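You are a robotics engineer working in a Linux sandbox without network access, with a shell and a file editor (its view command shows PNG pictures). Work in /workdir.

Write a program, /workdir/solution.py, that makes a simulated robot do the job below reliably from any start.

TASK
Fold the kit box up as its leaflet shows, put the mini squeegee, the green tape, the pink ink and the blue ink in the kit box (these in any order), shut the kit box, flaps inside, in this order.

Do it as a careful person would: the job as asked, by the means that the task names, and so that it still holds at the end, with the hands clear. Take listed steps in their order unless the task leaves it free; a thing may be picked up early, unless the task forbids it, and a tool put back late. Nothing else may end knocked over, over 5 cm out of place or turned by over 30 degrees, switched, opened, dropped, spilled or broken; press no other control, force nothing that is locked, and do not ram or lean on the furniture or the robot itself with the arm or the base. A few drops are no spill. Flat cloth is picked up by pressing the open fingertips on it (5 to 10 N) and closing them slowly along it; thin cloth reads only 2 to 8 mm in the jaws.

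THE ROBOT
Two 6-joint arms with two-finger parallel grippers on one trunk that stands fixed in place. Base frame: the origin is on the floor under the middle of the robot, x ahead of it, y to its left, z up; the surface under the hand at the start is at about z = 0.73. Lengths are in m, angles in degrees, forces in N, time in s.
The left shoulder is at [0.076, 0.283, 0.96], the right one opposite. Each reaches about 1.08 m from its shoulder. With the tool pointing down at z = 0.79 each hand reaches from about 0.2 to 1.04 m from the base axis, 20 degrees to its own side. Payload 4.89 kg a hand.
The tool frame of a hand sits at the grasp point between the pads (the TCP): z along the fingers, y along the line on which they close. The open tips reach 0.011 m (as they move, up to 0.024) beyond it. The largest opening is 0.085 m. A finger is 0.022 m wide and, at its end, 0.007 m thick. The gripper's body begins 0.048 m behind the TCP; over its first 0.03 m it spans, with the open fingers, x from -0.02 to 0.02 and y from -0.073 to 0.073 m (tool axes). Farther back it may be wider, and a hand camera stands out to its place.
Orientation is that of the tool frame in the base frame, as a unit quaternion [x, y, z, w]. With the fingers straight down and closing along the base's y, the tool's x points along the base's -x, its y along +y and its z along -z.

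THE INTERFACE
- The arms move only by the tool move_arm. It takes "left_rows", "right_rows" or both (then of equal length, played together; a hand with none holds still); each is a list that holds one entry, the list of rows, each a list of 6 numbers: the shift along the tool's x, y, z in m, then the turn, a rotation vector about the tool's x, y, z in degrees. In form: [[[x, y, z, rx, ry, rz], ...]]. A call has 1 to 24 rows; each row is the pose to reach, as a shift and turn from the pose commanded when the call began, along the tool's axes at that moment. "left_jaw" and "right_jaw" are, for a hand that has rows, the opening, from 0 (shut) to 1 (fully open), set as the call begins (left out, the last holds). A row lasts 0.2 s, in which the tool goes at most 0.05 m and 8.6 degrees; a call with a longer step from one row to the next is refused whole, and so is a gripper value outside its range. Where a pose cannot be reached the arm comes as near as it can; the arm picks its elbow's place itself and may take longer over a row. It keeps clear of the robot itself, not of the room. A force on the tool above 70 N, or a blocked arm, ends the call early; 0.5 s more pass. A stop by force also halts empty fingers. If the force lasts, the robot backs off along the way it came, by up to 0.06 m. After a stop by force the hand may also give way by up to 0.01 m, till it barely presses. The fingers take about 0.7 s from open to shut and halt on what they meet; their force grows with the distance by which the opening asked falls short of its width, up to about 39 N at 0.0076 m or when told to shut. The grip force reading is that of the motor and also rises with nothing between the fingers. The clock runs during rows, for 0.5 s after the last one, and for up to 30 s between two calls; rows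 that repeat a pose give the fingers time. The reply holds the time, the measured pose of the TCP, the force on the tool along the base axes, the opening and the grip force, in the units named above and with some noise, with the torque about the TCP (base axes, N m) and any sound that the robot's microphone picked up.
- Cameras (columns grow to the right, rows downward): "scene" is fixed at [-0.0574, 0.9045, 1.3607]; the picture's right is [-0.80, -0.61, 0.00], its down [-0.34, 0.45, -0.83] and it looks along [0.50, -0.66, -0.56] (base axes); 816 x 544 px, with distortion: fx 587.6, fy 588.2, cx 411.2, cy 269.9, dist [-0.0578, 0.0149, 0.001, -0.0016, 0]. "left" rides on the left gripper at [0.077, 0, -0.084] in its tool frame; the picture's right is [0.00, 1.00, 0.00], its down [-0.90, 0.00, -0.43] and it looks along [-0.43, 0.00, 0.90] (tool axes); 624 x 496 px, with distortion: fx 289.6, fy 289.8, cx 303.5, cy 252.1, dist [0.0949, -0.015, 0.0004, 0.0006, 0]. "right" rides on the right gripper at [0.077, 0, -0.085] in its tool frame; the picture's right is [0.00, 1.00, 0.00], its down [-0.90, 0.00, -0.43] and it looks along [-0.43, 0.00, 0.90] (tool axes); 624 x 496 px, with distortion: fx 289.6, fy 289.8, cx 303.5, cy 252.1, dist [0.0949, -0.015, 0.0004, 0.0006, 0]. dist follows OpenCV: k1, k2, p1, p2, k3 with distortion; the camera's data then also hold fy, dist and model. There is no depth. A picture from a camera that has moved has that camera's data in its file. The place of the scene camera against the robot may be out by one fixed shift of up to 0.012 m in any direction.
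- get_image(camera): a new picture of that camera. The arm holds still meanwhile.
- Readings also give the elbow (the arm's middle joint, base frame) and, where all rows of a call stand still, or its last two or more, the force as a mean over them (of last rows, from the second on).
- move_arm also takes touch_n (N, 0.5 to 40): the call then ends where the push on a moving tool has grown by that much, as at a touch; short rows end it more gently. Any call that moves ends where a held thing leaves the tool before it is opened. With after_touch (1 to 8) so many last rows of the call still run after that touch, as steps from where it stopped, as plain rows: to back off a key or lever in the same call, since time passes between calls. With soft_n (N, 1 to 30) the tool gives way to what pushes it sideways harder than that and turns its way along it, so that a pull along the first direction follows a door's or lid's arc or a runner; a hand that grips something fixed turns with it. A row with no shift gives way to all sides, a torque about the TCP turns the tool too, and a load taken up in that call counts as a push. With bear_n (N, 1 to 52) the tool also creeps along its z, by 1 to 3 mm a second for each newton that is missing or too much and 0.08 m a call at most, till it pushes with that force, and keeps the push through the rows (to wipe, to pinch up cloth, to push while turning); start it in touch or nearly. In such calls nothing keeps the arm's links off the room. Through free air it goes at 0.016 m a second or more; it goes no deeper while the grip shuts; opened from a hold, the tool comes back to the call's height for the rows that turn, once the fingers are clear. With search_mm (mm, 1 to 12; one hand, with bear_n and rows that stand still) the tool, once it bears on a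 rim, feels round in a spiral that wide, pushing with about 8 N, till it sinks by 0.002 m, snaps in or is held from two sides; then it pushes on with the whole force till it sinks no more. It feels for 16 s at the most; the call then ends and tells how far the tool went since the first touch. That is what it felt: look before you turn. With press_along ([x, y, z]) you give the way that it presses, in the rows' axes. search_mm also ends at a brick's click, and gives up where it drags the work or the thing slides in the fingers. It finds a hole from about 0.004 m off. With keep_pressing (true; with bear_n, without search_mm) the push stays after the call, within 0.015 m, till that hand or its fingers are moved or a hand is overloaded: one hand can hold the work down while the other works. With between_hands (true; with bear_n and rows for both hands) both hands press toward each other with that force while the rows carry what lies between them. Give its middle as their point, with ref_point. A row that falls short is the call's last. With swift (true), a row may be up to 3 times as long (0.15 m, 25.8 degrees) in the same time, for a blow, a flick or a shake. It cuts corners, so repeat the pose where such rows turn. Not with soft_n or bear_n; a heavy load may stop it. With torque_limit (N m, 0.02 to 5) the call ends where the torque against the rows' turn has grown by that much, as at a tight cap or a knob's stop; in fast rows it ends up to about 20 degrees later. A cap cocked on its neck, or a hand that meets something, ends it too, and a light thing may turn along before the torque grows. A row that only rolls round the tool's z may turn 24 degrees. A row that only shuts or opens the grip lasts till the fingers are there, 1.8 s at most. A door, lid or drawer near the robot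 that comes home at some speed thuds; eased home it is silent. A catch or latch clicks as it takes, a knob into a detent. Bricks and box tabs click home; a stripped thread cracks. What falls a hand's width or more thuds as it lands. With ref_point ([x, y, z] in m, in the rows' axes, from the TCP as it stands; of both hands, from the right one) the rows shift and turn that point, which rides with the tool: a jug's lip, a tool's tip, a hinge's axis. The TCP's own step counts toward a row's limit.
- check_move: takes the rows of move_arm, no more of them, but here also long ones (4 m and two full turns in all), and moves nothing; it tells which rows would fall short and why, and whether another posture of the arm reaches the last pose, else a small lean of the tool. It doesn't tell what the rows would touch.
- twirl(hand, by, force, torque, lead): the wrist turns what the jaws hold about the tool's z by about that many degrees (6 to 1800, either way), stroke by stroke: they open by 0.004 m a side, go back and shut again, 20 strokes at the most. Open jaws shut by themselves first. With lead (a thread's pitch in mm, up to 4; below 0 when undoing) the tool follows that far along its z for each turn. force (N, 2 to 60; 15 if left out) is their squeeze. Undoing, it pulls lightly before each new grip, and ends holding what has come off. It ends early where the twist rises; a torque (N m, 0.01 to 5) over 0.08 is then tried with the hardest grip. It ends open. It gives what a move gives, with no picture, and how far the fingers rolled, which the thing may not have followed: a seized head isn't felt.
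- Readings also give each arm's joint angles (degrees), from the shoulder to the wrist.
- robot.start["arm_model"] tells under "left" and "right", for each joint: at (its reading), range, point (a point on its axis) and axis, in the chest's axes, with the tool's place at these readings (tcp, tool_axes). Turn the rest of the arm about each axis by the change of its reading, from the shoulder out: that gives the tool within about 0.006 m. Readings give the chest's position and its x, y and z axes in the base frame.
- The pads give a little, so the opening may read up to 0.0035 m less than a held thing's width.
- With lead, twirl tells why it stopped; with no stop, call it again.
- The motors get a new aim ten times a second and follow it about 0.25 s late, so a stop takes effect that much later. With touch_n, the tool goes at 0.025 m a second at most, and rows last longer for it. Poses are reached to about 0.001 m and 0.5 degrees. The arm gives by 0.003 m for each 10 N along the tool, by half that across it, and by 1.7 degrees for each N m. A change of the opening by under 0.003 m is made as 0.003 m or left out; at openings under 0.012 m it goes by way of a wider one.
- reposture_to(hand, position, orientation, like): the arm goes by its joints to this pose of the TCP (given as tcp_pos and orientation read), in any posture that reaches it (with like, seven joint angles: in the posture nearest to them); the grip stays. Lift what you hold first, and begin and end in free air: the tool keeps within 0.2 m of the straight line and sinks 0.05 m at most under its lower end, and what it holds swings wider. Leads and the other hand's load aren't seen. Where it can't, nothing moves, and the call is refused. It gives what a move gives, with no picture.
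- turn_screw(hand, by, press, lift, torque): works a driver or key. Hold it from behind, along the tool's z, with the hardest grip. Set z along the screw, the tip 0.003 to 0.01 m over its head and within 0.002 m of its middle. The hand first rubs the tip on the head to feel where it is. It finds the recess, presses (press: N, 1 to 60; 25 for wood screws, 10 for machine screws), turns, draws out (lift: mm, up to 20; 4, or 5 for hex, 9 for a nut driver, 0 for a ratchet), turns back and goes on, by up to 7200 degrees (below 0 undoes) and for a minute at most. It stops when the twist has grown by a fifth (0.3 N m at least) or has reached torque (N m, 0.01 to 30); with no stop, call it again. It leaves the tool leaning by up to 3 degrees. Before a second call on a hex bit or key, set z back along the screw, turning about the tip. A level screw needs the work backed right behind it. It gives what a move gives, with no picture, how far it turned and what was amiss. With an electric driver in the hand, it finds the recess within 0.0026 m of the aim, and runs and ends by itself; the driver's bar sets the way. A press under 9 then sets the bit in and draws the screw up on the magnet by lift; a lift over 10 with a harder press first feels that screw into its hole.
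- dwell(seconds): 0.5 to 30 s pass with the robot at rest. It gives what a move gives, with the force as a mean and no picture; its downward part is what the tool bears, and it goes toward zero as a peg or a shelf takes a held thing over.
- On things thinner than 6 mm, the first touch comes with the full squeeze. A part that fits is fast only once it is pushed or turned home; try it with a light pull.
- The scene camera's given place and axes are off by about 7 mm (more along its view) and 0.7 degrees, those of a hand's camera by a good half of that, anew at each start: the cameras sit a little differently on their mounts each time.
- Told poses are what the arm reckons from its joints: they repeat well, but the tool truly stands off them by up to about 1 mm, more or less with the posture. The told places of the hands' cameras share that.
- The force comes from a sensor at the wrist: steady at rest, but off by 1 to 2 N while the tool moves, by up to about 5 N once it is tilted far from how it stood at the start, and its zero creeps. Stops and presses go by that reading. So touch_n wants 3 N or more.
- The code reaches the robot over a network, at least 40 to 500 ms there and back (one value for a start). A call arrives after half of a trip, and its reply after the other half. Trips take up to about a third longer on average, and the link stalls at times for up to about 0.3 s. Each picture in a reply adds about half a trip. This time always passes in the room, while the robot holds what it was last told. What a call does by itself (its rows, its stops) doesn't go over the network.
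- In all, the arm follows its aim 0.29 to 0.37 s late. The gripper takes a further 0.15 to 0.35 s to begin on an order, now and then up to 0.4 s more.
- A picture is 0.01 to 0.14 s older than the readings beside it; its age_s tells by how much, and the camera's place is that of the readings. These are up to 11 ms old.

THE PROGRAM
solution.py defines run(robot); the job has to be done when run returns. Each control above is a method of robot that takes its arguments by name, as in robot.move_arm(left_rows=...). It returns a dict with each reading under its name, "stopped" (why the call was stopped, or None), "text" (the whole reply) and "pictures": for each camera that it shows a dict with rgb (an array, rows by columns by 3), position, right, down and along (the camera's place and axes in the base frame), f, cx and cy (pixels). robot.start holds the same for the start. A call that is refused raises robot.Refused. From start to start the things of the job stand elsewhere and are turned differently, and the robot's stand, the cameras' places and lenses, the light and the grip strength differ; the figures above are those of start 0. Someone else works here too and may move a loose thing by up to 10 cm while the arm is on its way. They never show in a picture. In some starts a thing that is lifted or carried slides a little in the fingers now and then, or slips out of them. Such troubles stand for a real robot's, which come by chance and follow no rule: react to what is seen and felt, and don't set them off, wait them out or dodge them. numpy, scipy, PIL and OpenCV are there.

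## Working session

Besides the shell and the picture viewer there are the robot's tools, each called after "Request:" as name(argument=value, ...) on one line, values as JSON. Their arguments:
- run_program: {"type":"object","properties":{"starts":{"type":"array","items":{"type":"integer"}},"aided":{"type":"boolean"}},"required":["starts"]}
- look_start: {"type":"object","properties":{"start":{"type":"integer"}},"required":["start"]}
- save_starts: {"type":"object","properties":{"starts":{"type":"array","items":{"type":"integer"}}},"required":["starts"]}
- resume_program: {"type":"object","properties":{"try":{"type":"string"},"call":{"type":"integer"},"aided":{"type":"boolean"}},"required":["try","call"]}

Start 0 reads:
time_s: 0.0
left_tcp_pos: [0.5018, 0.3352, 0.9756]
left_orientation: [0.0, 1.0, 0.0, 0.0]
left_wrist_force: [0.0, 0.0, 0.0]
left_wrist_torque: [0.0, 0.0, 0.0]
left_grip_width: 0.0852
left_grip_force: 0.1
left_joint angles: [-6.5, -3.4, 0.0, 118.6, 115.2, 90.0, -6.5]
left_elbow: [0.0351, 0.4101, 1.384]
right_tcp_pos: [0.6324, -0.1904, 0.9918]
right_orientation: [0.0, 1.0, 0.0, 0.0]
right_wrist_force: [0.0, 0.0, 0.0]
right_wrist_torque: [0.0, 0.0, 0.0]
right_grip_width: 0.0852
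right_grip_force: 0.0
right_joint angles: [9.3, 18.1, 0.0, 91.2, 109.4, 90.0, 9.3]
right_elbow: [0.1891, -0.392, 1.364]
chest position: [0.0, 0.0001, 0.96]
chest axes: [[1.0, 0.0, 0.0], [0.0, 1.0, 0.0], [0.0, 0.0, 1.0]]
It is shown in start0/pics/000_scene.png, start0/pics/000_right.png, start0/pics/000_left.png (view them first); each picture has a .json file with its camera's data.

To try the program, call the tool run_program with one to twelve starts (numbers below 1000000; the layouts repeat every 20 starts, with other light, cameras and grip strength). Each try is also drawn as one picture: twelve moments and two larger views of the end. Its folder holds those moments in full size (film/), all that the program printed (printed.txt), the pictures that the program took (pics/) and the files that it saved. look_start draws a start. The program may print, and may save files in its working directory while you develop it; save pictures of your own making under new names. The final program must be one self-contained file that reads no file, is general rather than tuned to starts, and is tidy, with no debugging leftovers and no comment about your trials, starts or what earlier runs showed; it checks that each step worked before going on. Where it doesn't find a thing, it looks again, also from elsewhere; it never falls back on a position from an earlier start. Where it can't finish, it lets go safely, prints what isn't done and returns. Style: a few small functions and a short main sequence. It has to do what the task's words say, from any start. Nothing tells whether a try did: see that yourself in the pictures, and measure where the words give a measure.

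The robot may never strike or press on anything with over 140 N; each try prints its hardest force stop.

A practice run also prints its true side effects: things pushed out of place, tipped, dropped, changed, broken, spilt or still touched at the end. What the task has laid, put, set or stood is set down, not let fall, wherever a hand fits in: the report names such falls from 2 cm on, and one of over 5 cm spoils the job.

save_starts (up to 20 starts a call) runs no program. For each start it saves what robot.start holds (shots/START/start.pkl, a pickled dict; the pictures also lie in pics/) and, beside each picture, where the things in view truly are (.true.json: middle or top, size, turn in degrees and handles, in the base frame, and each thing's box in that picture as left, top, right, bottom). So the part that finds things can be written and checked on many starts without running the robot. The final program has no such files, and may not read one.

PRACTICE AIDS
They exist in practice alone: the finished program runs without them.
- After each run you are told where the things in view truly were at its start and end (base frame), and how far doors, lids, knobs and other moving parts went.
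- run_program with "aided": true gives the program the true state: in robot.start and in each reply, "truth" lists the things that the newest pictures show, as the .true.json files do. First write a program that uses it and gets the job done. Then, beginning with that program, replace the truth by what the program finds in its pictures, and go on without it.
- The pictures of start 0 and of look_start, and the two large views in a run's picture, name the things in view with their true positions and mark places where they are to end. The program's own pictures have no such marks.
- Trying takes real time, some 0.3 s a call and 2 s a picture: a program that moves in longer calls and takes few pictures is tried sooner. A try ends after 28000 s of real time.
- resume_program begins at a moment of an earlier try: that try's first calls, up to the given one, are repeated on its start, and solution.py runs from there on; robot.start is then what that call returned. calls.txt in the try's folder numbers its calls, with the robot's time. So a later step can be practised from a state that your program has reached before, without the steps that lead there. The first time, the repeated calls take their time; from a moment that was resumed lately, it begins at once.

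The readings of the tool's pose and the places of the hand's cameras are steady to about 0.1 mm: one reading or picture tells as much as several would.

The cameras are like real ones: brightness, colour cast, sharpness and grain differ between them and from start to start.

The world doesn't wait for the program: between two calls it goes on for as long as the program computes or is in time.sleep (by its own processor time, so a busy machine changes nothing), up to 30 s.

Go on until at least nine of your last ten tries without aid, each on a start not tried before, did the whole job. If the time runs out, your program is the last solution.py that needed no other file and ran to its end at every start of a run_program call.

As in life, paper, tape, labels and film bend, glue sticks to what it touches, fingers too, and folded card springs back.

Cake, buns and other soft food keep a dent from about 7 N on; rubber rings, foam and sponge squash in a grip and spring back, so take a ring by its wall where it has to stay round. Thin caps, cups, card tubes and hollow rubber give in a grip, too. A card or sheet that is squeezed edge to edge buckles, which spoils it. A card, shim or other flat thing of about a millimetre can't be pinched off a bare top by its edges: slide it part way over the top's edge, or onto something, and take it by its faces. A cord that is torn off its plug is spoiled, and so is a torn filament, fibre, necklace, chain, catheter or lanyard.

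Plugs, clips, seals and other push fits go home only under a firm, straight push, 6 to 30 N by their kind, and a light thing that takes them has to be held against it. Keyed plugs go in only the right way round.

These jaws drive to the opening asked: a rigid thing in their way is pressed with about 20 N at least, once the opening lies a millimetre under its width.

```bash
cd /workdir; ls -laR . | head -50; cat start0/pics/*.json; nproc; free -g; python3 -V
```

```text
.:
total 16
drwxr-xr-x  4 agent agent 4096 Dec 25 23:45 .
drwxr-xr-x 22 root  root  4096 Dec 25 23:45 ..
drwxr-xr-x  2 agent agent 4096 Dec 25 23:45 pics
drwxr-xr-x  3 agent agent 4096 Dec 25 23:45 start0

./pics:
total 8
drwxr-xr-x 2 agent agent 4096 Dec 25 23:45 .
drwxr-xr-x 4 agent agent 4096 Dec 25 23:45 ..

./start0:
total 12
drwxr-xr-x 3 agent agent 4096 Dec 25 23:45 .
drwxr-xr-x 4 agent agent 4096 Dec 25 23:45 ..
drwxr-xr-x 2 agent agent 4096 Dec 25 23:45 pics

./start0/pics:
total 1328
drwxr-xr-x 2 agent agent   4096 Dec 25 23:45 .
drwxr-xr-x 3 agent agent   4096 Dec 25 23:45 ..
-rw-r--r-- 1 agent agent    271 Jan  1  1970 000_left.json
-rw-r--r-- 1 agent agent 349490 Jan  1  1970 000_left.png
-rw-r--r-- 1 agent agent    272 Jan  1  1970 000_right.json
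-rw-r--r-- 1 agent agent 355281 Jan  1  1970 000_right.png
-rw-r--r-- 1 agent agent    277 Jan  1  1970 000_scene.json
-rw-r--r-- 1 agent agent 630453 Jan  1  1970 000_scene.png
{"position": [0.4247, 0.3351, 1.0591], "right": [0.0008, 1.0, -0.0016], "down": [0.9026, -0.0, 0.4307], "along": [0.4307, -0.0018, -0.9026], "f": 289.6, "cx": 303.5, "cy": 252.1, "fy": 289.8, "dist": [0.0949, -0.015, 0.0004, 0.0006, 0], "model": "radial", "age_s": 0.022}{"position": [0.5555, -0.19, 1.0765], "right": [0.0016, 1.0, -0.0016], "down": [0.9026, -0.0007, 0.4303], "along": [0.4303, -0.0021, -0.9026], "f": 289.6, "cx": 303.5, "cy": 252.1, "fy": 289.8, "dist": [0.0949, -0.015, 0.0004, 0.0006, 0], "model": "radial", "age_s": 0.02}{"position": [-0.0574, 0.9045, 1.3607], "right": [-0.7962, -0.6051, 0.0], "down": [-0.341, 0.4487, -0.8261], "along": [0.4998, -0.6577, -0.5636], "f": 587.6, "cx": 411.2, "cy": 269.9, "fy": 588.2, "dist": [-0.0578, 0.0149, 0.001, -0.0016, 0], "model": "radial", "age_s": 0.042}2
               total        used        free      shared  buff/cache   available
Mem:               3           0           3           0           0           3
Swap:              0           0           0
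Python 3.13.15
```

View /workdir/start0/pics/000_scene.png

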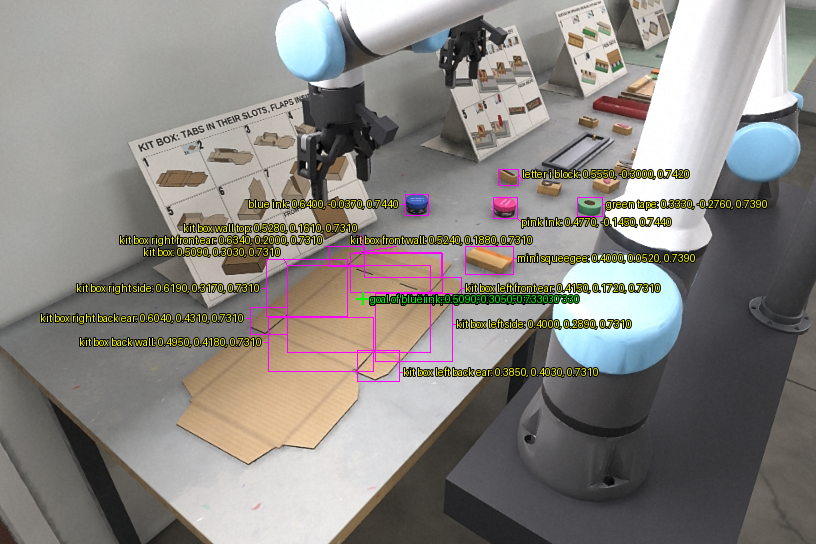

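View /workdir/start0/pics/000_right.png

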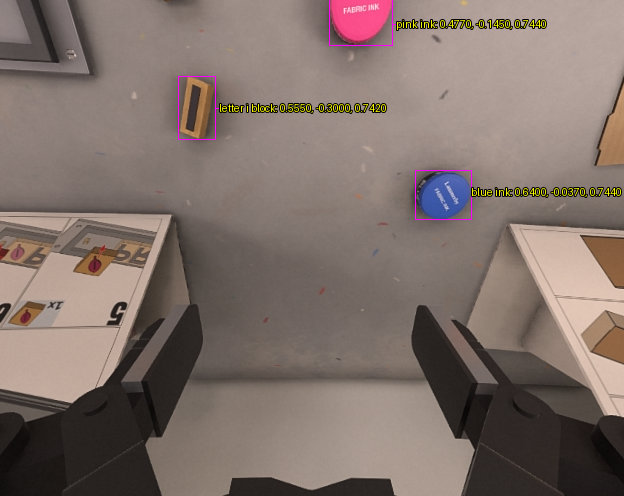

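View /workdir/start0/pics/000_left.png

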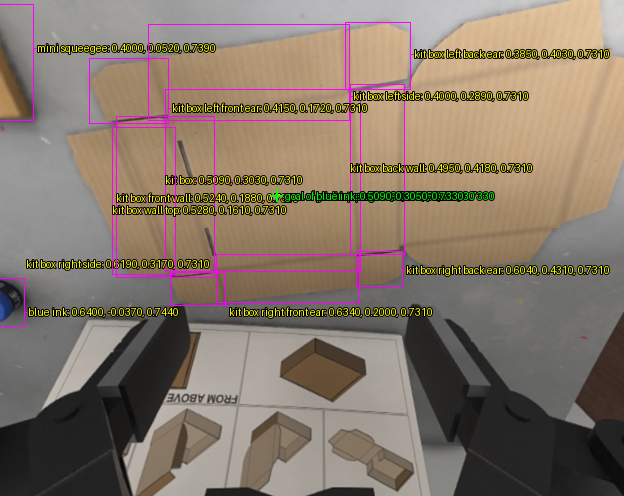

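Request:
save_starts(starts=[0,1,2,3,4,5,6,7,8,9,10,11,12,13,14,15,16,17,18,19])

```text
shots/0: start.pkl, pics/000_scene.true.json, pics/000_right.true.json, pics/000_left.true.json
shots/1: start.pkl, pics/000_scene.true.json, pics/000_right.true.json, pics/000_left.true.json
shots/2: start.pkl, pics/000_scene.true.json, pics/000_right.true.json, pics/000_left.true.json
shots/3: start.pkl, pics/000_scene.true.json, pics/000_right.true.json, pics/000_left.true.json
shots/4: start.pkl, pics/000_scene.true.json, pics/000_right.true.json, pics/000_left.true.json
shots/5: start.pkl, pics/000_scene.true.json, pics/000_right.true.json, pics/000_left.true.json
shots/6: start.pkl, pics/000_scene.true.json, pics/000_right.true.json, pics/000_left.true.json
shots/7: start.pkl, pics/000_scene.true.json, pics/000_right.true.json, pics/000_left.true.json
shots/8: start.pkl, pics/000_scene.true.json, pics/000_right.true.json, pics/000_left.true.json
shots/9: start.pkl, pics/000_scene.true.json, pics/000_right.true.json, pics/000_left.true.json
shots/10: start.pkl, pics/000_scene.true.json, pics/000_right.true.json, pics/000_left.true.json
shots/11: start.pkl, pics/000_scene.true.json, pics/000_right.true.json, pics/000_left.true.json
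shots/12: start.pkl, pics/000_scene.true.json, pics/000_right.true.json, pics/000_left.true.json
shots/13: start.pkl, pics/000_scene.true.json, pics/000_right.true.json, pics/000_left.true.json
shots/14: start.pkl, pics/000_scene.true.json, pics/000_right.true.json, pics/000_left.true.json
shots/15: start.pkl, pics/000_scene.true.json, pics/000_right.true.json, pics/000_left.true.json
shots/16: start.pkl, pics/000_scene.true.json, pics/000_right.true.json, pics/000_left.true.json
shots/17: start.pkl, pics/000_scene.true.json, pics/000_right.true.json, pics/000_left.true.json
shots/18: start.pkl, pics/000_scene.true.json, pics/000_right.true.json, pics/000_left.true.json
shots/19: start.pkl, pics/000_scene.true.json, pics/000_right.true.json, pics/000_left.true.json
```

```bash
cd /workdir; ls -R shots | head -40; cat shots/0/pics/*scene*.true.json; python3 -c "
import pickle
d=pickle.load(open('shots/0/start.pkl','rb'))
for k,v in d.items():
    if k!='pictures': print(k,':',v)
"; pip list 2>/dev/null
```

```text
shots:
0
1
10
11
12
13
14
15
16
17
18
19
2
3
4
5
6
7
8
9

shots/0:
pics
start.pkl

shots/0/pics:
000_left.json
000_left.png
000_left.true.json
000_right.json
000_right.png
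000_right.true.json
000_scene.json
000_scene.png
000_scene.true.json

shots/1:
pics
start.pkl
{"time_s": 0.0, "things": [{"name": "kit box", "centre": [0.509, 0.303, 0.731], "size": [0.173, 0.183, 0.003], "yaw": 7.0, "tilt": 0, "foot_top_z": [0.73, 0.733], "box": [287, 265, 430, 352]}, {"name": "mini squeegee", "centre": [0.4, 0.052, 0.739], "size": [0.08, 0.05, 0.018], "yaw": 3.0, "tilt": 0, "foot_top_z": [0.73, 0.748], "box": [465, 246, 513, 274]}, {"name": "kit box inside", "top": [0.509, 0.305, 0.733], "size": [0.146, 0.146], "yaw": 7.0}, {"name": "green tape", "centre": [0.333, -0.276, 0.739], "size": [0.052, 0.052, 0.019], "yaw": -151.0, "tilt": 0, "foot_top_z": [0.73, 0.749], "box": [577, 197, 602, 216]}, {"name": "pink ink", "centre": [0.477, -0.145, 0.744], "size": [0.05, 0.05, 0.028], "yaw": 95.0, "tilt": 0, "foot_top_z": [0.73, 0.758], "box": [493, 197, 517, 218]}, {"name": "blue ink", "centre": [0.64, -0.037, 0.744], "size": [0.05, 0.05, 0.028], "yaw": 37.0, "tilt": 0, "foot_top_z": [0.73, 0.758], "box": [405, 194, 428, 215]}, {"name": "kit box back wall", "centre": [0.495, 0.418, 0.731], "moves": "turns", "axis": [0.99, 0.13, 0.0], "pivot": [0.498, 0.394, 0.731], "now": -0.0, "shut_open": [90.0, 0.0], "box": [268, 317, 373, 371]}, {"name": "kit box left side", "centre": [0.4, 0.289, 0.731], "moves": "turns", "axis": [-0.13, 0.99, 0.0], "pivot": [0.424, 0.292, 0.731], "now": 0.0, "shut_open": [90.0, 0.0], "box": [375, 293, 452, 361]}, {"name": "kit box right side", "centre": [0.619, 0.317, 0.731], "moves": "turns", "axis": [0.13, -0.99, 0.0], "pivot": [0.595, 0.314, 0.731], "now": 0.0, "shut_open": [90.0, 0.0], "box": [266, 259, 347, 316]}, {"name": "kit box left back ear", "centre": [0.385, 0.403, 0.731], "handles": [[0.392, 0.425, 0.731]], "moves": "turns",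 "axis": [0.99, 0.13, 0.0], "pivot": [0.388, 0.376, 0.731], "now": 0.0, "shut_open": [90.0, 0.0], "box": [357, 350, 399, 381]}, {"name": "kit box right back ear", "centre": [0.604, 0.431, 0.731], "handles": [[0.598, 0.451, 0.731]], "moves": "turns", "axis": [0.99, 0.13, 0.0], "pivot": [0.609, 0.404, 0.731], "now": 0.0, "shut_open": [90.0, 0.0], "box": [250, 307, 287, 334]}, {"name": "letter i block", "centre": [0.555, -0.3, 0.742], "size": [0.019, 0.05, 0.023], "yaw": -110.0, "tilt": 0, "foot_top_z": [0.73, 0.753], "box": [498, 169, 518, 185]}, {"name": "kit box front wall", "centre": [0.524, 0.188, 0.731], "moves": "turns", "axis": [-0.99, -0.13, 0.0], "pivot": [0.521, 0.212, 0.731], "now": -0.0, "shut_open": [90.0, 0.0], "box": [350, 253, 442, 292]}, {"name": "kit box wall top", "centre": [0.528, 0.161, 0.731], "moves": "turns", "axis": [-0.99, -0.13, 0.0], "pivot": [0.527, 0.164, 0.731], "now": -0.0, "shut_open": [90.0, 0.0], "box": [364, 252, 441, 277]}, {"name": "kit box left front ear", "centre": [0.415, 0.172, 0.731], "handles": [[0.427, 0.151, 0.731]], "moves": "turns", "axis": [-0.99, -0.13, 0.0], "pivot": [0.41, 0.201, 0.731], "now": -0.0, "shut_open": [90.0, 0.0], "box": [430, 277, 461, 300]}, {"name": "kit box right front ear", "centre": [0.634, 0.2, 0.731], "handles": [[0.633, 0.177, 0.731]], "moves": "turns", "axis": [-0.99, -0.13, 0.0], "pivot": [0.631, 0.23, 0.731], "now": -0.0, "shut_open": [90.0, 0.0], "box": [329, 246, 364, 266]}]}stopped : None
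text : time_s: 0.0
left_tcp_pos: [0.5018, 0.3352, 0.9756]
left_orientation: [0.0, 1.0, 0.0, 0.0]
left_wrist_force: [0.0, 0.0, 0.0]
left_wrist_torque: [0.0, 0.0, 0.0]
left_grip_width: 0.0852
left_grip_force: 0.1
left_joint angles: [-6.5, -3.4, 0.0, 118.6, 115.2, 90.0, -6.5]
left_elbow: [0.0351, 0.4101, 1.384]
right_tcp_pos: [0.6324, -0.1904, 0.9918]
right_orientation: [0.0, 1.0, 0.0, 0.0]
right_wrist_force: [0.0, 0.0, 0.0]
right_wrist_torque: [0.0, 0.0, 0.0]
right_grip_width: 0.0852
right_grip_force: 0.0
right_joint angles: [9.3, 18.1, 0.0, 91.2, 109.4, 90.0, 9.3]
right_elbow: [0.1891, -0.392, 1.364]
chest position: [0.0, 0.0001, 0.96]
chest axes: [[1.0, 0.0, 0.0], [0.0, 1.0, 0.0], [0.0, 0.0, 1.0]]
time_s : 0.0
left_tcp_pos : [0.5018, 0.3352, 0.9756]
left_orientation : [0.0, 1.0, 0.0, 0.0]
left_wrist_force : [0.0, 0.0, 0.0]
left_wrist_torque : [0.0, 0.0, 0.0]
left_grip_width : 0.0852
left_grip_force : 0.1
left_joint angles : [-6.5, -3.4, 0.0, 118.6, 115.2, 90.0, -6.5]
left_elbow : [0.0351, 0.4101, 1.384]
right_tcp_pos : [0.6324, -0.1904, 0.9918]
right_orientation : [0.0, 1.0, 0.0, 0.0]
right_wrist_force : [0.0, 0.0, 0.0]
right_wrist_torque : [0.0, 0.0, 0.0]
right_grip_width : 0.0852
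right_grip_force : 0.0
right_joint angles : [9.3, 18.1, 0.0, 91.2, 109.4, 90.0, 9.3]
right_elbow : [0.1891, -0.392, 1.364]
chest position : [0.0, 0.0001, 0.96]
chest axes : [[1.0, 0.0, 0.0], [0.0, 1.0, 0.0], [0.0, 0.0, 1.0]]
arm_model : {'left': {'at': [-6.48, -3.44, 0.0, 118.59, 115.16, 89.99, -6.45], 'range': [[-170.0, 170.0], [-95.0, 112.0], [0.0, 0.0], [2.0, 164.0], [-66.0, 273.0], [-170.0, 170.0], [-175.0, 175.0]], 'point': [[0.06, 0.42, 0.0], [0.0756, 0.2829, 0.0], [0.0756, 0.2829, 0.0], [0.0355, 0.4102, 0.4242], [0.388, 0.4502, 0.2576], [0.4024, 0.324, 0.2576], [0.5017, 0.3353, 0.1576]], 'axis': [[0.0, 0.0, -1.0], [-0.1129, 0.9936, 0.0], [0.0, 0.0, 0.0], [-0.1129, 0.9936, 0.0], [0.1129, -0.9936, 0.0], [0.9936, 0.1129, 0.0001], [-0.0001, 0.0001, 1.0]], 'slides': [False, False, False, False, False, False, False], 'tcp': [0.5018, 0.3353, 0.0156], 'tool_axes': [[-1.0, -0.0005, -0.0001], [-0.0005, 1.0, -0.0001], [0.0001, -0.0001, -1.0]]}, 'right': {'at': [9.31, 18.14, 0.0, 91.23, 109.35, 90.0, 9.33], 'range': [[-170.0, 170.0], [-95.0, 112.0], [0.0, 0.0], [2.0, 164.0], [-66.0, 273.0], [-170.0, 170.0], [-175.0, 175.0]], 'point': [[0.06, -0.42, 0.0], [0.0377, -0.2838, 0.0], [0.0377, -0.2838, 0.0], [0.1895, -0.3917, 0.4039], [0.5544, -0.3319, 0.2739], [0.5338, -0.2065, 0.2739], [0.6325, -0.1904, 0.1738]], 'axis': [[0.0, 0.0, 1.0], [-0.1618, 0.9868, 0.0], [0.0, 0.0, 0.0], [-0.1618, 0.9868, 0.0], [0.1618, -0.9868, 0.0], [-0.9868, -0.1618, 0.0004], [-0.0004, 0.0, -1.0]], 'slides': [False, False, False, False, False, False, False], 'tcp': [0.6324, -0.1903, 0.0318], 'tool_axes': [[-1.0, 0.0004, 0.0004], [0.0004, 1.0, 0.0], [-0.0004, 0.0, -1.0]]}}
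```

```bash
cd /workdir; python3 -c "
import json,glob
for s in range(20):
    T={}
    for c in ['scene','left','right']:
        for t in json.load(open(f'shots/{s}/pics/000_{c}.true.json'))['things']:
            T.setdefault(t['name'],t)
    print('---',s)
    for n,t in T.items():
        if 'moves' not in t: print('  ',n,t.get('centre',t.get('top')),t['size'],t['yaw'])
import pickle
for s in range(20):
    d=pickle.load(open(f'shots/{s}/start.pkl','rb'))
    print(s,d['left_tcp_pos'],d['right_tcp_pos'],d['chest position'],d['left_orientation'],d['pictures']['scene']['position'])
print({k:(v if k!='rgb' else v.shape) for k,v in d['pictures']['scene'].items()})
"
python3 -c "
import cv2,numpy as np
for k in range(2):
    ims=[cv2.resize(cv2.imread(f'shots/{s}/pics/000_scene.png'),None,fx=.75,fy=.75,interpolation=cv2.INTER_AREA) for s in range(k*9,k*9+9)]
    cv2.imwrite(f'/tmp/m{k}.png',np.vstack([np.hstack(ims[i*3:i*3+3]) for i in range(3)]))
"; python3 -c "import scipy,cv2,numpy;print(scipy.__version__,cv2.__version__,numpy.__version__)"; python3 -c "import matplotlib; print('mpl')"; python3 -c "import mujoco"; which gcc g++
```

```text
--- 0
   kit box [0.509, 0.303, 0.731] [0.173, 0.183, 0.003] 7.0
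   mini squeegee [0.4, 0.052, 0.739] [0.08, 0.05, 0.018] 3.0
   kit box inside [0.509, 0.305, 0.733] [0.146, 0.146] 7.0
   green tape [0.333, -0.276, 0.739] [0.052, 0.052, 0.019] -151.0
   pink ink [0.477, -0.145, 0.744] [0.05, 0.05, 0.028] 95.0
   blue ink [0.64, -0.037, 0.744] [0.05, 0.05, 0.028] 37.0
   letter i block [0.555, -0.3, 0.742] [0.019, 0.05, 0.023] -110.0
--- 1
   kit box [0.319, 0.099, 0.731] [0.173, 0.183, 0.003] -1.0
   mini squeegee [0.568, -0.101, 0.739] [0.08, 0.05, 0.018] 3.0
   kit box inside [0.319, 0.101, 0.733] [0.146, 0.146] -1.0
   green tape [0.467, -0.246, 0.739] [0.052, 0.052, 0.019] -12.0
   pink ink [0.384, -0.263, 0.744] [0.05, 0.05, 0.028] -50.0
   blue ink [0.348, -0.146, 0.744] [0.05, 0.05, 0.028] -158.0
   box leaflet [0.683, 0.251, 0.863] [0.42, 0.193, 0.265] -87.0
   letter i block [0.505, -0.35, 0.742] [0.019, 0.05, 0.023] -110.0
   type leaflet [0.714, -0.61, 0.863] [0.42, 0.193, 0.265] -90.0
   letter p block [0.395, -0.355, 0.742] [0.034, 0.05, 0.023] -78.0
--- 2
   kit box [0.511, 0.113, 0.731] [0.173, 0.183, 0.003] -7.0
   mini squeegee [0.566, -0.229, 0.739] [0.08, 0.05, 0.018] -43.0
   kit box inside [0.511, 0.114, 0.733] [0.146, 0.146] -7.0
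   green tape [0.467, -0.24, 0.739] [0.052, 0.052, 0.019] -103.0
   pink ink [0.553, -0.32, 0.744] [0.05, 0.05, 0.028] -2.0
   letter i block [0.605, -0.45, 0.742] [0.019, 0.05, 0.023] -110.0
   letter p block [0.495, -0.455, 0.742] [0.034, 0.05, 0.023] -78.0
--- 3
   kit box [0.437, 0.188, 0.731] [0.173, 0.183, 0.003] -19.0
   mini squeegee [0.564, -0.048, 0.739] [0.08, 0.05, 0.018] 64.0
   kit box inside [0.437, 0.19, 0.733] [0.146, 0.146] -19.0
   green tape [0.438, -0.178, 0.739] [0.052, 0.052, 0.019] 157.0
   pink ink [0.269, -0.033, 0.744] [0.05, 0.05, 0.028] 142.0
   blue ink [0.276, -0.203, 0.744] [0.05, 0.05, 0.028] -75.0
   box leaflet [0.745, 0.13, 0.863] [0.42, 0.193, 0.265] -87.0
   letter i block [0.505, -0.35, 0.742] [0.019, 0.05, 0.023] -110.0
--- 4
   kit box [0.347, 0.256, 0.731] [0.173, 0.183, 0.003] -15.0
   mini squeegee [0.532, -0.14, 0.739] [0.08, 0.05, 0.018] 151.0
   kit box inside [0.348, 0.257, 0.733] [0.146, 0.146] -15.0
   blue ink [0.443, -0.026, 0.744] [0.05, 0.05, 0.028] 99.0
   box leaflet [0.672, 0.261, 0.863] [0.42, 0.193, 0.265] -93.0
   letter i block [0.505, -0.3, 0.742] [0.019, 0.05, 0.023] -110.0
   type leaflet [0.714, -0.56, 0.863] [0.42, 0.193, 0.265] -90.0
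--- 5
   kit box [0.399, 0.189, 0.731] [0.173, 0.183, 0.003] 13.0
   mini squeegee [0.629, -0.044, 0.739] [0.08, 0.05, 0.018] 59.0
   kit box inside [0.398, 0.191, 0.733] [0.146, 0.146] 13.0
   green tape [0.413, -0.08, 0.739] [0.052, 0.052, 0.019] -153.0
   pink ink [0.545, -0.213, 0.744] [0.05, 0.05, 0.028] 178.0
   blue ink [0.408, -0.182, 0.744] [0.05, 0.05, 0.028] -2.0
   letter i block [0.555, -0.3, 0.742] [0.019, 0.05, 0.023] -110.0
   box leaflet [0.784, 0.273, 0.863] [0.42, 0.193, 0.265] -103.0
   letter p block [0.445, -0.305, 0.742] [0.034, 0.05, 0.023] -78.0
--- 6
   kit box [0.483, 0.152, 0.731] [0.173, 0.183, 0.003] -12.0
   mini squeegee [0.351, -0.18, 0.739] [0.08, 0.05, 0.018] 89.0
   kit box inside [0.483, 0.153, 0.733] [0.146, 0.146] -12.0
   green tape [0.308, -0.063, 0.739] [0.052, 0.052, 0.019] -10.0
   pink ink [0.57, -0.193, 0.744] [0.05, 0.05, 0.028] -43.0
   blue ink [0.384, -0.081, 0.744] [0.05, 0.05, 0.028] -11.0
   box leaflet [0.806, 0.105, 0.863] [0.42, 0.193, 0.265] -93.0
   letter i block [0.555, -0.35, 0.742] [0.019, 0.05, 0.023] -110.0
   type leaflet [0.764, -0.61, 0.863] [0.42, 0.193, 0.265] -90.0
   letter p block [0.445, -0.355, 0.742] [0.034, 0.05, 0.023] -78.0
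--- 7
   kit box [0.388, 0.268, 0.731] [0.173, 0.183, 0.003] 16.0
   mini squeegee [0.646, 0.089, 0.739] [0.08, 0.05, 0.018] 174.0
   kit box inside [0.388, 0.27, 0.733] [0.146, 0.146] 16.0
   green tape [0.589, -0.102, 0.739] [0.052, 0.052, 0.019] -109.0
   pink ink [0.389, -0.011, 0.744] [0.05, 0.05, 0.028] 143.0
   blue ink [0.353, -0.14, 0.744] [0.05, 0.05, 0.028] 52.0
   box leaflet [0.714, 0.391, 0.863] [0.42, 0.193, 0.265] -87.0
   letter i block [0.555, -0.25, 0.742] [0.019, 0.05, 0.023] -110.0
   letter p block [0.445, -0.255, 0.742] [0.034, 0.05, 0.023] -78.0
--- 8
   kit box [0.406, 0.047, 0.731] [0.173, 0.183, 0.003] 1.0
   mini squeegee [0.58, -0.188, 0.739] [0.08, 0.05, 0.018] 145.0
   kit box inside [0.406, 0.048, 0.733] [0.146, 0.146] 1.0
   green tape [0.316, -0.204, 0.739] [0.052, 0.052, 0.019] -81.0
   pink ink [0.404, -0.224, 0.744] [0.05, 0.05, 0.028] 80.0
   blue ink [0.243, -0.025, 0.744] [0.05, 0.05, 0.028] -103.0
   letter i block [0.505, -0.4, 0.742] [0.019, 0.05, 0.023] -110.0
   box leaflet [0.724, 0.136, 0.863] [0.42, 0.193, 0.265] -85.0
   type leaflet [0.714, -0.66, 0.863] [0.42, 0.193, 0.265] -90.0
   letter p block [0.395, -0.405, 0.742] [0.034, 0.05, 0.023] -78.0
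--- 9
   kit box [0.474, 0.107, 0.731] [0.173, 0.183, 0.003] -29.0
   mini squeegee [0.585, -0.179, 0.739] [0.08, 0.05, 0.018] -146.0
   kit box inside [0.474, 0.109, 0.733] [0.146, 0.146] -29.0
   green tape [0.414, -0.168, 0.739] [0.052, 0.052, 0.019] 115.0
   pink ink [0.607, -0.353, 0.744] [0.05, 0.05, 0.028] -147.0
   blue ink [0.435, -0.333, 0.744] [0.05, 0.05, 0.028] 115.0
   letter p block [0.495, -0.455, 0.742] [0.034, 0.05, 0.023] -78.0
   letter i block [0.605, -0.45, 0.742] [0.019, 0.05, 0.023] -110.0
   leaf block [0.395, -0.56, 0.742] [0.044, 0.05, 0.023] -10.0
--- 10
   kit box [0.38, 0.193, 0.731] [0.173, 0.183, 0.003] -17.0
   mini squeegee [0.472, -0.065, 0.739] [0.08, 0.05, 0.018] 100.0
   kit box inside [0.38, 0.195, 0.733] [0.146, 0.146] -17.0
   green tape [0.514, -0.236, 0.739] [0.052, 0.052, 0.019] -103.0
   pink ink [0.557, -0.144, 0.744] [0.05, 0.05, 0.028] -56.0
   blue ink [0.637, 0.009, 0.744] [0.05, 0.05, 0.028] 163.0
   box leaflet [0.768, 0.337, 0.863] [0.42, 0.193, 0.265] -108.0
   letter i block [0.555, -0.3, 0.742] [0.019, 0.05, 0.023] -110.0
   letter p block [0.445, -0.305, 0.742] [0.034, 0.05, 0.023] -78.0
--- 11
   kit box [0.406, 0.263, 0.731] [0.173, 0.183, 0.003] 4.0
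   mini squeegee [0.719, -0.035, 0.739] [0.08, 0.05, 0.018] 51.0
   kit box inside [0.406, 0.265, 0.733] [0.146, 0.146] 4.0
   green tape [0.631, -0.198, 0.739] [0.052, 0.052, 0.019] -104.0
   pink ink [0.58, 0.028, 0.744] [0.05, 0.05, 0.028] 151.0
   blue ink [0.483, -0.091, 0.744] [0.05, 0.05, 0.028] 44.0
   box leaflet [0.764, 0.337, 0.863] [0.42, 0.193, 0.265] -93.0
   letter i block [0.605, -0.3, 0.742] [0.019, 0.05, 0.023] -110.0
   letter p block [0.495, -0.305, 0.742] [0.034, 0.05, 0.023] -78.0
   type leaflet [0.814, -0.56, 0.863] [0.42, 0.193, 0.265] -90.0
   leaf block [0.395, -0.41, 0.742] [0.044, 0.05, 0.023] -10.0
--- 12
   kit box [0.472, 0.274, 0.731] [0.173, 0.183, 0.003] 29.0
   mini squeegee [0.529, -0.238, 0.739] [0.08, 0.05, 0.018] 167.0
   kit box inside [0.471, 0.275, 0.733] [0.146, 0.146] 29.0
   green tape [0.531, -0.022, 0.739] [0.052, 0.052, 0.019] -57.0
   pink ink [0.659, -0.07, 0.744] [0.05, 0.05, 0.028] -13.0
   blue ink [0.375, 0.007, 0.744] [0.05, 0.05, 0.028] -104.0
   box leaflet [0.75, 0.256, 0.863] [0.42, 0.193, 0.265] -79.0
--- 13
   kit box [0.484, 0.168, 0.731] [0.173, 0.183, 0.003] -21.0
   mini squeegee [0.635, -0.025, 0.739] [0.08, 0.05, 0.018] -119.0
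   kit box inside [0.485, 0.169, 0.733] [0.146, 0.146] -21.0
   green tape [0.619, -0.141, 0.739] [0.052, 0.052, 0.019] 136.0
   pink ink [0.472, -0.114, 0.744] [0.05, 0.05, 0.028] -140.0
   blue ink [0.359, -0.112, 0.744] [0.05, 0.05, 0.028] -71.0
   letter p block [0.495, -0.355, 0.742] [0.034, 0.05, 0.023] -78.0
   letter i block [0.605, -0.35, 0.742] [0.019, 0.05, 0.023] -110.0
--- 14
   kit box [0.366, 0.242, 0.731] [0.173, 0.183, 0.003] -9.0
   mini squeegee [0.51, -0.127, 0.739] [0.08, 0.05, 0.018] 101.0
   kit box inside [0.367, 0.244, 0.733] [0.146, 0.146] -9.0
   green tape [0.472, 0.014, 0.739] [0.052, 0.052, 0.019] -103.0
   pink ink [0.406, -0.134, 0.744] [0.05, 0.05, 0.028] -121.0
   blue ink [0.321, -0.065, 0.744] [0.05, 0.05, 0.028] -130.0
   box leaflet [0.734, 0.358, 0.863] [0.42, 0.193, 0.265] -84.0
   letter i block [0.555, -0.3, 0.742] [0.019, 0.05, 0.023] -110.0
   letter p block [0.445, -0.305, 0.742] [0.034, 0.05, 0.023] -78.0
--- 15
   kit box [0.347, 0.116, 0.731] [0.173, 0.183, 0.003] -17.0
   mini squeegee [0.638, -0.138, 0.739] [0.08, 0.05, 0.018] 57.0
   kit box inside [0.348, 0.118, 0.733] [0.146, 0.146] -17.0
   green tape [0.457, -0.135, 0.739] [0.052, 0.052, 0.019] 153.0
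   pink ink [0.393, -0.233, 0.744] [0.05, 0.05, 0.028] 84.0
   blue ink [0.274, -0.205, 0.744] [0.05, 0.05, 0.028] -154.0
   box leaflet [0.675, 0.162, 0.863] [0.42, 0.193, 0.265] -86.0
   letter i block [0.505, -0.45, 0.742] [0.019, 0.05, 0.023] -110.0
   letter p block [0.395, -0.455, 0.742] [0.034, 0.05, 0.023] -78.0
--- 16
   kit box [0.456, 0.087, 0.731] [0.173, 0.183, 0.003] -9.0
   mini squeegee [0.379, -0.143, 0.739] [0.08, 0.05, 0.018] -94.0
   kit box inside [0.456, 0.089, 0.733] [0.146, 0.146] -9.0
   green tape [0.354, -0.265, 0.739] [0.052, 0.052, 0.019] 9.0
   pink ink [0.556, -0.155, 0.744] [0.05, 0.05, 0.028] -63.0
   blue ink [0.307, -0.163, 0.744] [0.05, 0.05, 0.028] -99.0
   box leaflet [0.789, 0.174, 0.863] [0.42, 0.193, 0.265] -80.0
   letter i block [0.555, -0.35, 0.742] [0.019, 0.05, 0.023] -110.0
   letter p block [0.445, -0.355, 0.742] [0.034, 0.05, 0.023] -78.0
   type leaflet [0.764, -0.61, 0.863] [0.42, 0.193, 0.265] -90.0
--- 17
   kit box [0.396, 0.226, 0.731] [0.173, 0.183, 0.003] 6.0
   mini squeegee [0.502, -0.05, 0.739] [0.08, 0.05, 0.018] 83.0
   kit box inside [0.396, 0.227, 0.733] [0.146, 0.146] 6.0
   green tape [0.429, -0.248, 0.739] [0.052, 0.052, 0.019] -126.0
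   pink ink [0.359, -0.149, 0.744] [0.05, 0.05, 0.028] -160.0
   blue ink [0.338, -0.252, 0.744] [0.05, 0.05, 0.028] 141.0
   box leaflet [0.704, 0.163, 0.863] [0.42, 0.193, 0.265] -98.0
   letter i block [0.505, -0.35, 0.742] [0.019, 0.05, 0.023] -110.0
   type leaflet [0.714, -0.61, 0.863] [0.42, 0.193, 0.265] -90.0
   letter p block [0.395, -0.355, 0.742] [0.034, 0.05, 0.023] -78.0
--- 18
   kit box [0.354, 0.333, 0.731] [0.173, 0.183, 0.003] -10.0
   mini squeegee [0.413, 0.036, 0.739] [0.08, 0.05, 0.018] -99.0
   kit box inside [0.354, 0.334, 0.733] [0.146, 0.146] -10.0
   green tape [0.497, -0.111, 0.739] [0.052, 0.052, 0.019] 51.0
   blue ink [0.317, 0.065, 0.744] [0.05, 0.05, 0.028] -121.0
   letter i block [0.505, -0.25, 0.742] [0.019, 0.05, 0.023] -110.0
   box leaflet [0.741, 0.21, 0.863] [0.42, 0.193, 0.265] -86.0
--- 19
   kit box [0.475, 0.211, 0.731] [0.173, 0.183, 0.003] 13.0
   mini squeegee [0.707, -0.094, 0.739] [0.08, 0.05, 0.018] 98.0
   kit box inside [0.474, 0.212, 0.733] [0.146, 0.146] 13.0
   green tape [0.616, -0.021, 0.739] [0.052, 0.052, 0.019] -35.0
   pink ink [0.531, -0.034, 0.744] [0.05, 0.05, 0.028] -153.0
   blue ink [0.423, -0.24, 0.744] [0.05, 0.05, 0.028] -170.0
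   letter i block [0.605, -0.35, 0.742] [0.019, 0.05, 0.023] -110.0
   box leaflet [0.759, 0.294, 0.863] [0.42, 0.193, 0.265] -86.0
   letter p block [0.495, -0.355, 0.742] [0.034, 0.05, 0.023] -78.0
0 [0.5018, 0.3352, 0.9756] [0.6324, -0.1904, 0.9918] [0.0, 0.0001, 0.96] [0.0, 1.0, 0.0, 0.0] [-0.0574  0.9045  1.3607]
1 [0.543, 0.1394, 1.0528] [0.565, -0.4233, 1.0604] [0.0001, 0.0, 0.9601] [0.0, 1.0, 0.0, 0.0] [ 0.1338 -0.266   1.786 ]
2 [0.5471, 0.1241, 0.9701] [0.5777, -0.5074, 0.9643] [0.0002, 0.0001, 0.96] [-0.001, 1.0, 0.0, 0.001] [-0.0866  0.6052  1.3801]
3 [0.5941, 0.3238, 0.974] [0.6718, -0.2637, 0.9656] [-0.0001, 0.0001, 0.9599] [0.0, 1.0, 0.0, 0.0] [-0.0175  0.816   1.468 ]
4 [0.6802, 0.3617, 1.0004] [0.5938, -0.1806, 0.9735] [-0.0001, 0.0001, 0.9601] [0.0, 1.0, 0.0, 0.0] [ 0.1143 -0.2808  1.6021]
5 [0.5136, 0.2239, 1.0362] [0.6002, -0.2186, 1.0573] [0.0001, 0.0001, 0.9599] [0.0, 1.0, 0.0, 0.0] [0.2056 0.7843 1.5111]
6 [0.6626, 0.1885, 1.0383] [0.7033, -0.3612, 1.0397] [-0.0001, 0.0001, 0.96] [-0.001, 1.0, 0.0, 0.0] [-0.1291  1.122   1.5571]
7 [0.6049, 0.4062, 1.0402] [0.6155, -0.1249, 1.0103] [0.0001, -0.0001, 0.9598] [0.0, 1.0, 0.0, 0.0] [0.0934 0.891  1.4645]
8 [0.5564, 0.0686, 1.0706] [0.5803, -0.4587, 1.0251] [0.0, -0.0002, 0.9599] [0.0, 1.0, 0.0, 0.0] [-0.0551  0.9028  1.7319]
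9 [0.5372, 0.1602, 1.0365] [0.5295, -0.4014, 1.0175] [-0.0, 0.0001, 0.9601] [-0.001, 1.0, 0.0, 0.0] [ 0.2019 -0.4359  1.6436]
10 [0.6093, 0.2726, 0.9849] [0.5416, -0.144, 1.0329] [0.0001, -0.0, 0.9601] [0.0, 1.0, 0.0, 0.0] [0.46   0.9093 1.4058]
11 [0.697, 0.4079, 1.0369] [0.6954, -0.3111, 0.9822] [0.0, -0.0001, 0.96] [-0.002, 1.0, 0.001, 0.0] [0.1172 0.7838 1.5413]
12 [0.6355, 0.4075, 1.0228] [0.553, -0.0926, 1.0596] [-0.0001, 0.0, 0.96] [0.0, 1.0, 0.0, 0.001] [-0.1086  0.7387  1.4509]
13 [0.5339, 0.1713, 1.0625] [0.5295, -0.1854, 0.9907] [-0.0, -0.0, 0.9599] [-0.002, 1.0, 0.0, 0.0] [0.3107 0.7951 1.5011]
14 [0.5146, 0.356, 1.0352] [0.5452, -0.1298, 1.0274] [0.0001, 0.0, 0.96] [0.0, 1.0, 0.0, 0.0] [ 0.2645 -0.5509  1.3389]
15 [0.5801, 0.1408, 0.9672] [0.5566, -0.3255, 0.9675] [0.0001, -0.0001, 0.9599] [0.0, 1.0, 0.0, 0.0] [0.1014 0.8043 1.3376]
16 [0.6864, 0.1794, 1.0098] [0.551, -0.3703, 1.054] [0.0001, 0.0, 0.96] [-0.001, 1.0, 0.0, 0.0] [0.0845 0.6582 1.4756]
17 [0.5471, 0.1211, 1.0271] [0.6721, -0.352, 0.9868] [-0.0, -0.0001, 0.96] [0.0, 1.0, 0.0, 0.0] [0.1917 0.9027 1.4727]
18 [0.4897, 0.4142, 1.0532] [0.641, -0.0872, 1.0088] [0.0, -0.0, 0.9599] [-0.001, 1.0, -0.001, 0.0] [ 0.1465 -0.2705  1.6078]
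19 [0.5381, 0.3125, 1.0602] [0.6907, -0.2865, 1.0113] [0.0, 0.0001, 0.9598] [0.0, 1.0, 0.0, 0.0] [0.1103 0.7689 1.5018]
{'position': array([0.1103, 0.7689, 1.5018]), 'right': array([-0.8234, -0.5675,  0.    ]), 'down': array([-0.4406,  0.6392, -0.6303]), 'along': array([ 0.3577, -0.519 , -0.7763]), 'f': 603.6, 'cx': 411.2, 'cy': 269.9, 'fy': 604.3, 'dist': array([-0.0578,  0.0149,  0.001 , -0.0016,  0.    ]), 'model': 'radial', 'age_s': 0.031, 'rgb': (544, 816, 3)}
1.16.1 4.12.0 2.3.5Traceback (most recent call last):
  File "<string>", line 1, in <module>
    import matplotlib; print('mpl')
    ^^^^^^^^^^^^^^^^^
ModuleNotFoundError: No module named 'matplotlib'
which: no gcc in (/usr/local/sbin:/usr/local/bin:/usr/sbin:/usr/bin:/sbin:/bin)
which: no g++ in (/usr/local/sbin:/usr/local/bin:/usr/sbin:/usr/bin:/sbin:/bin)
```

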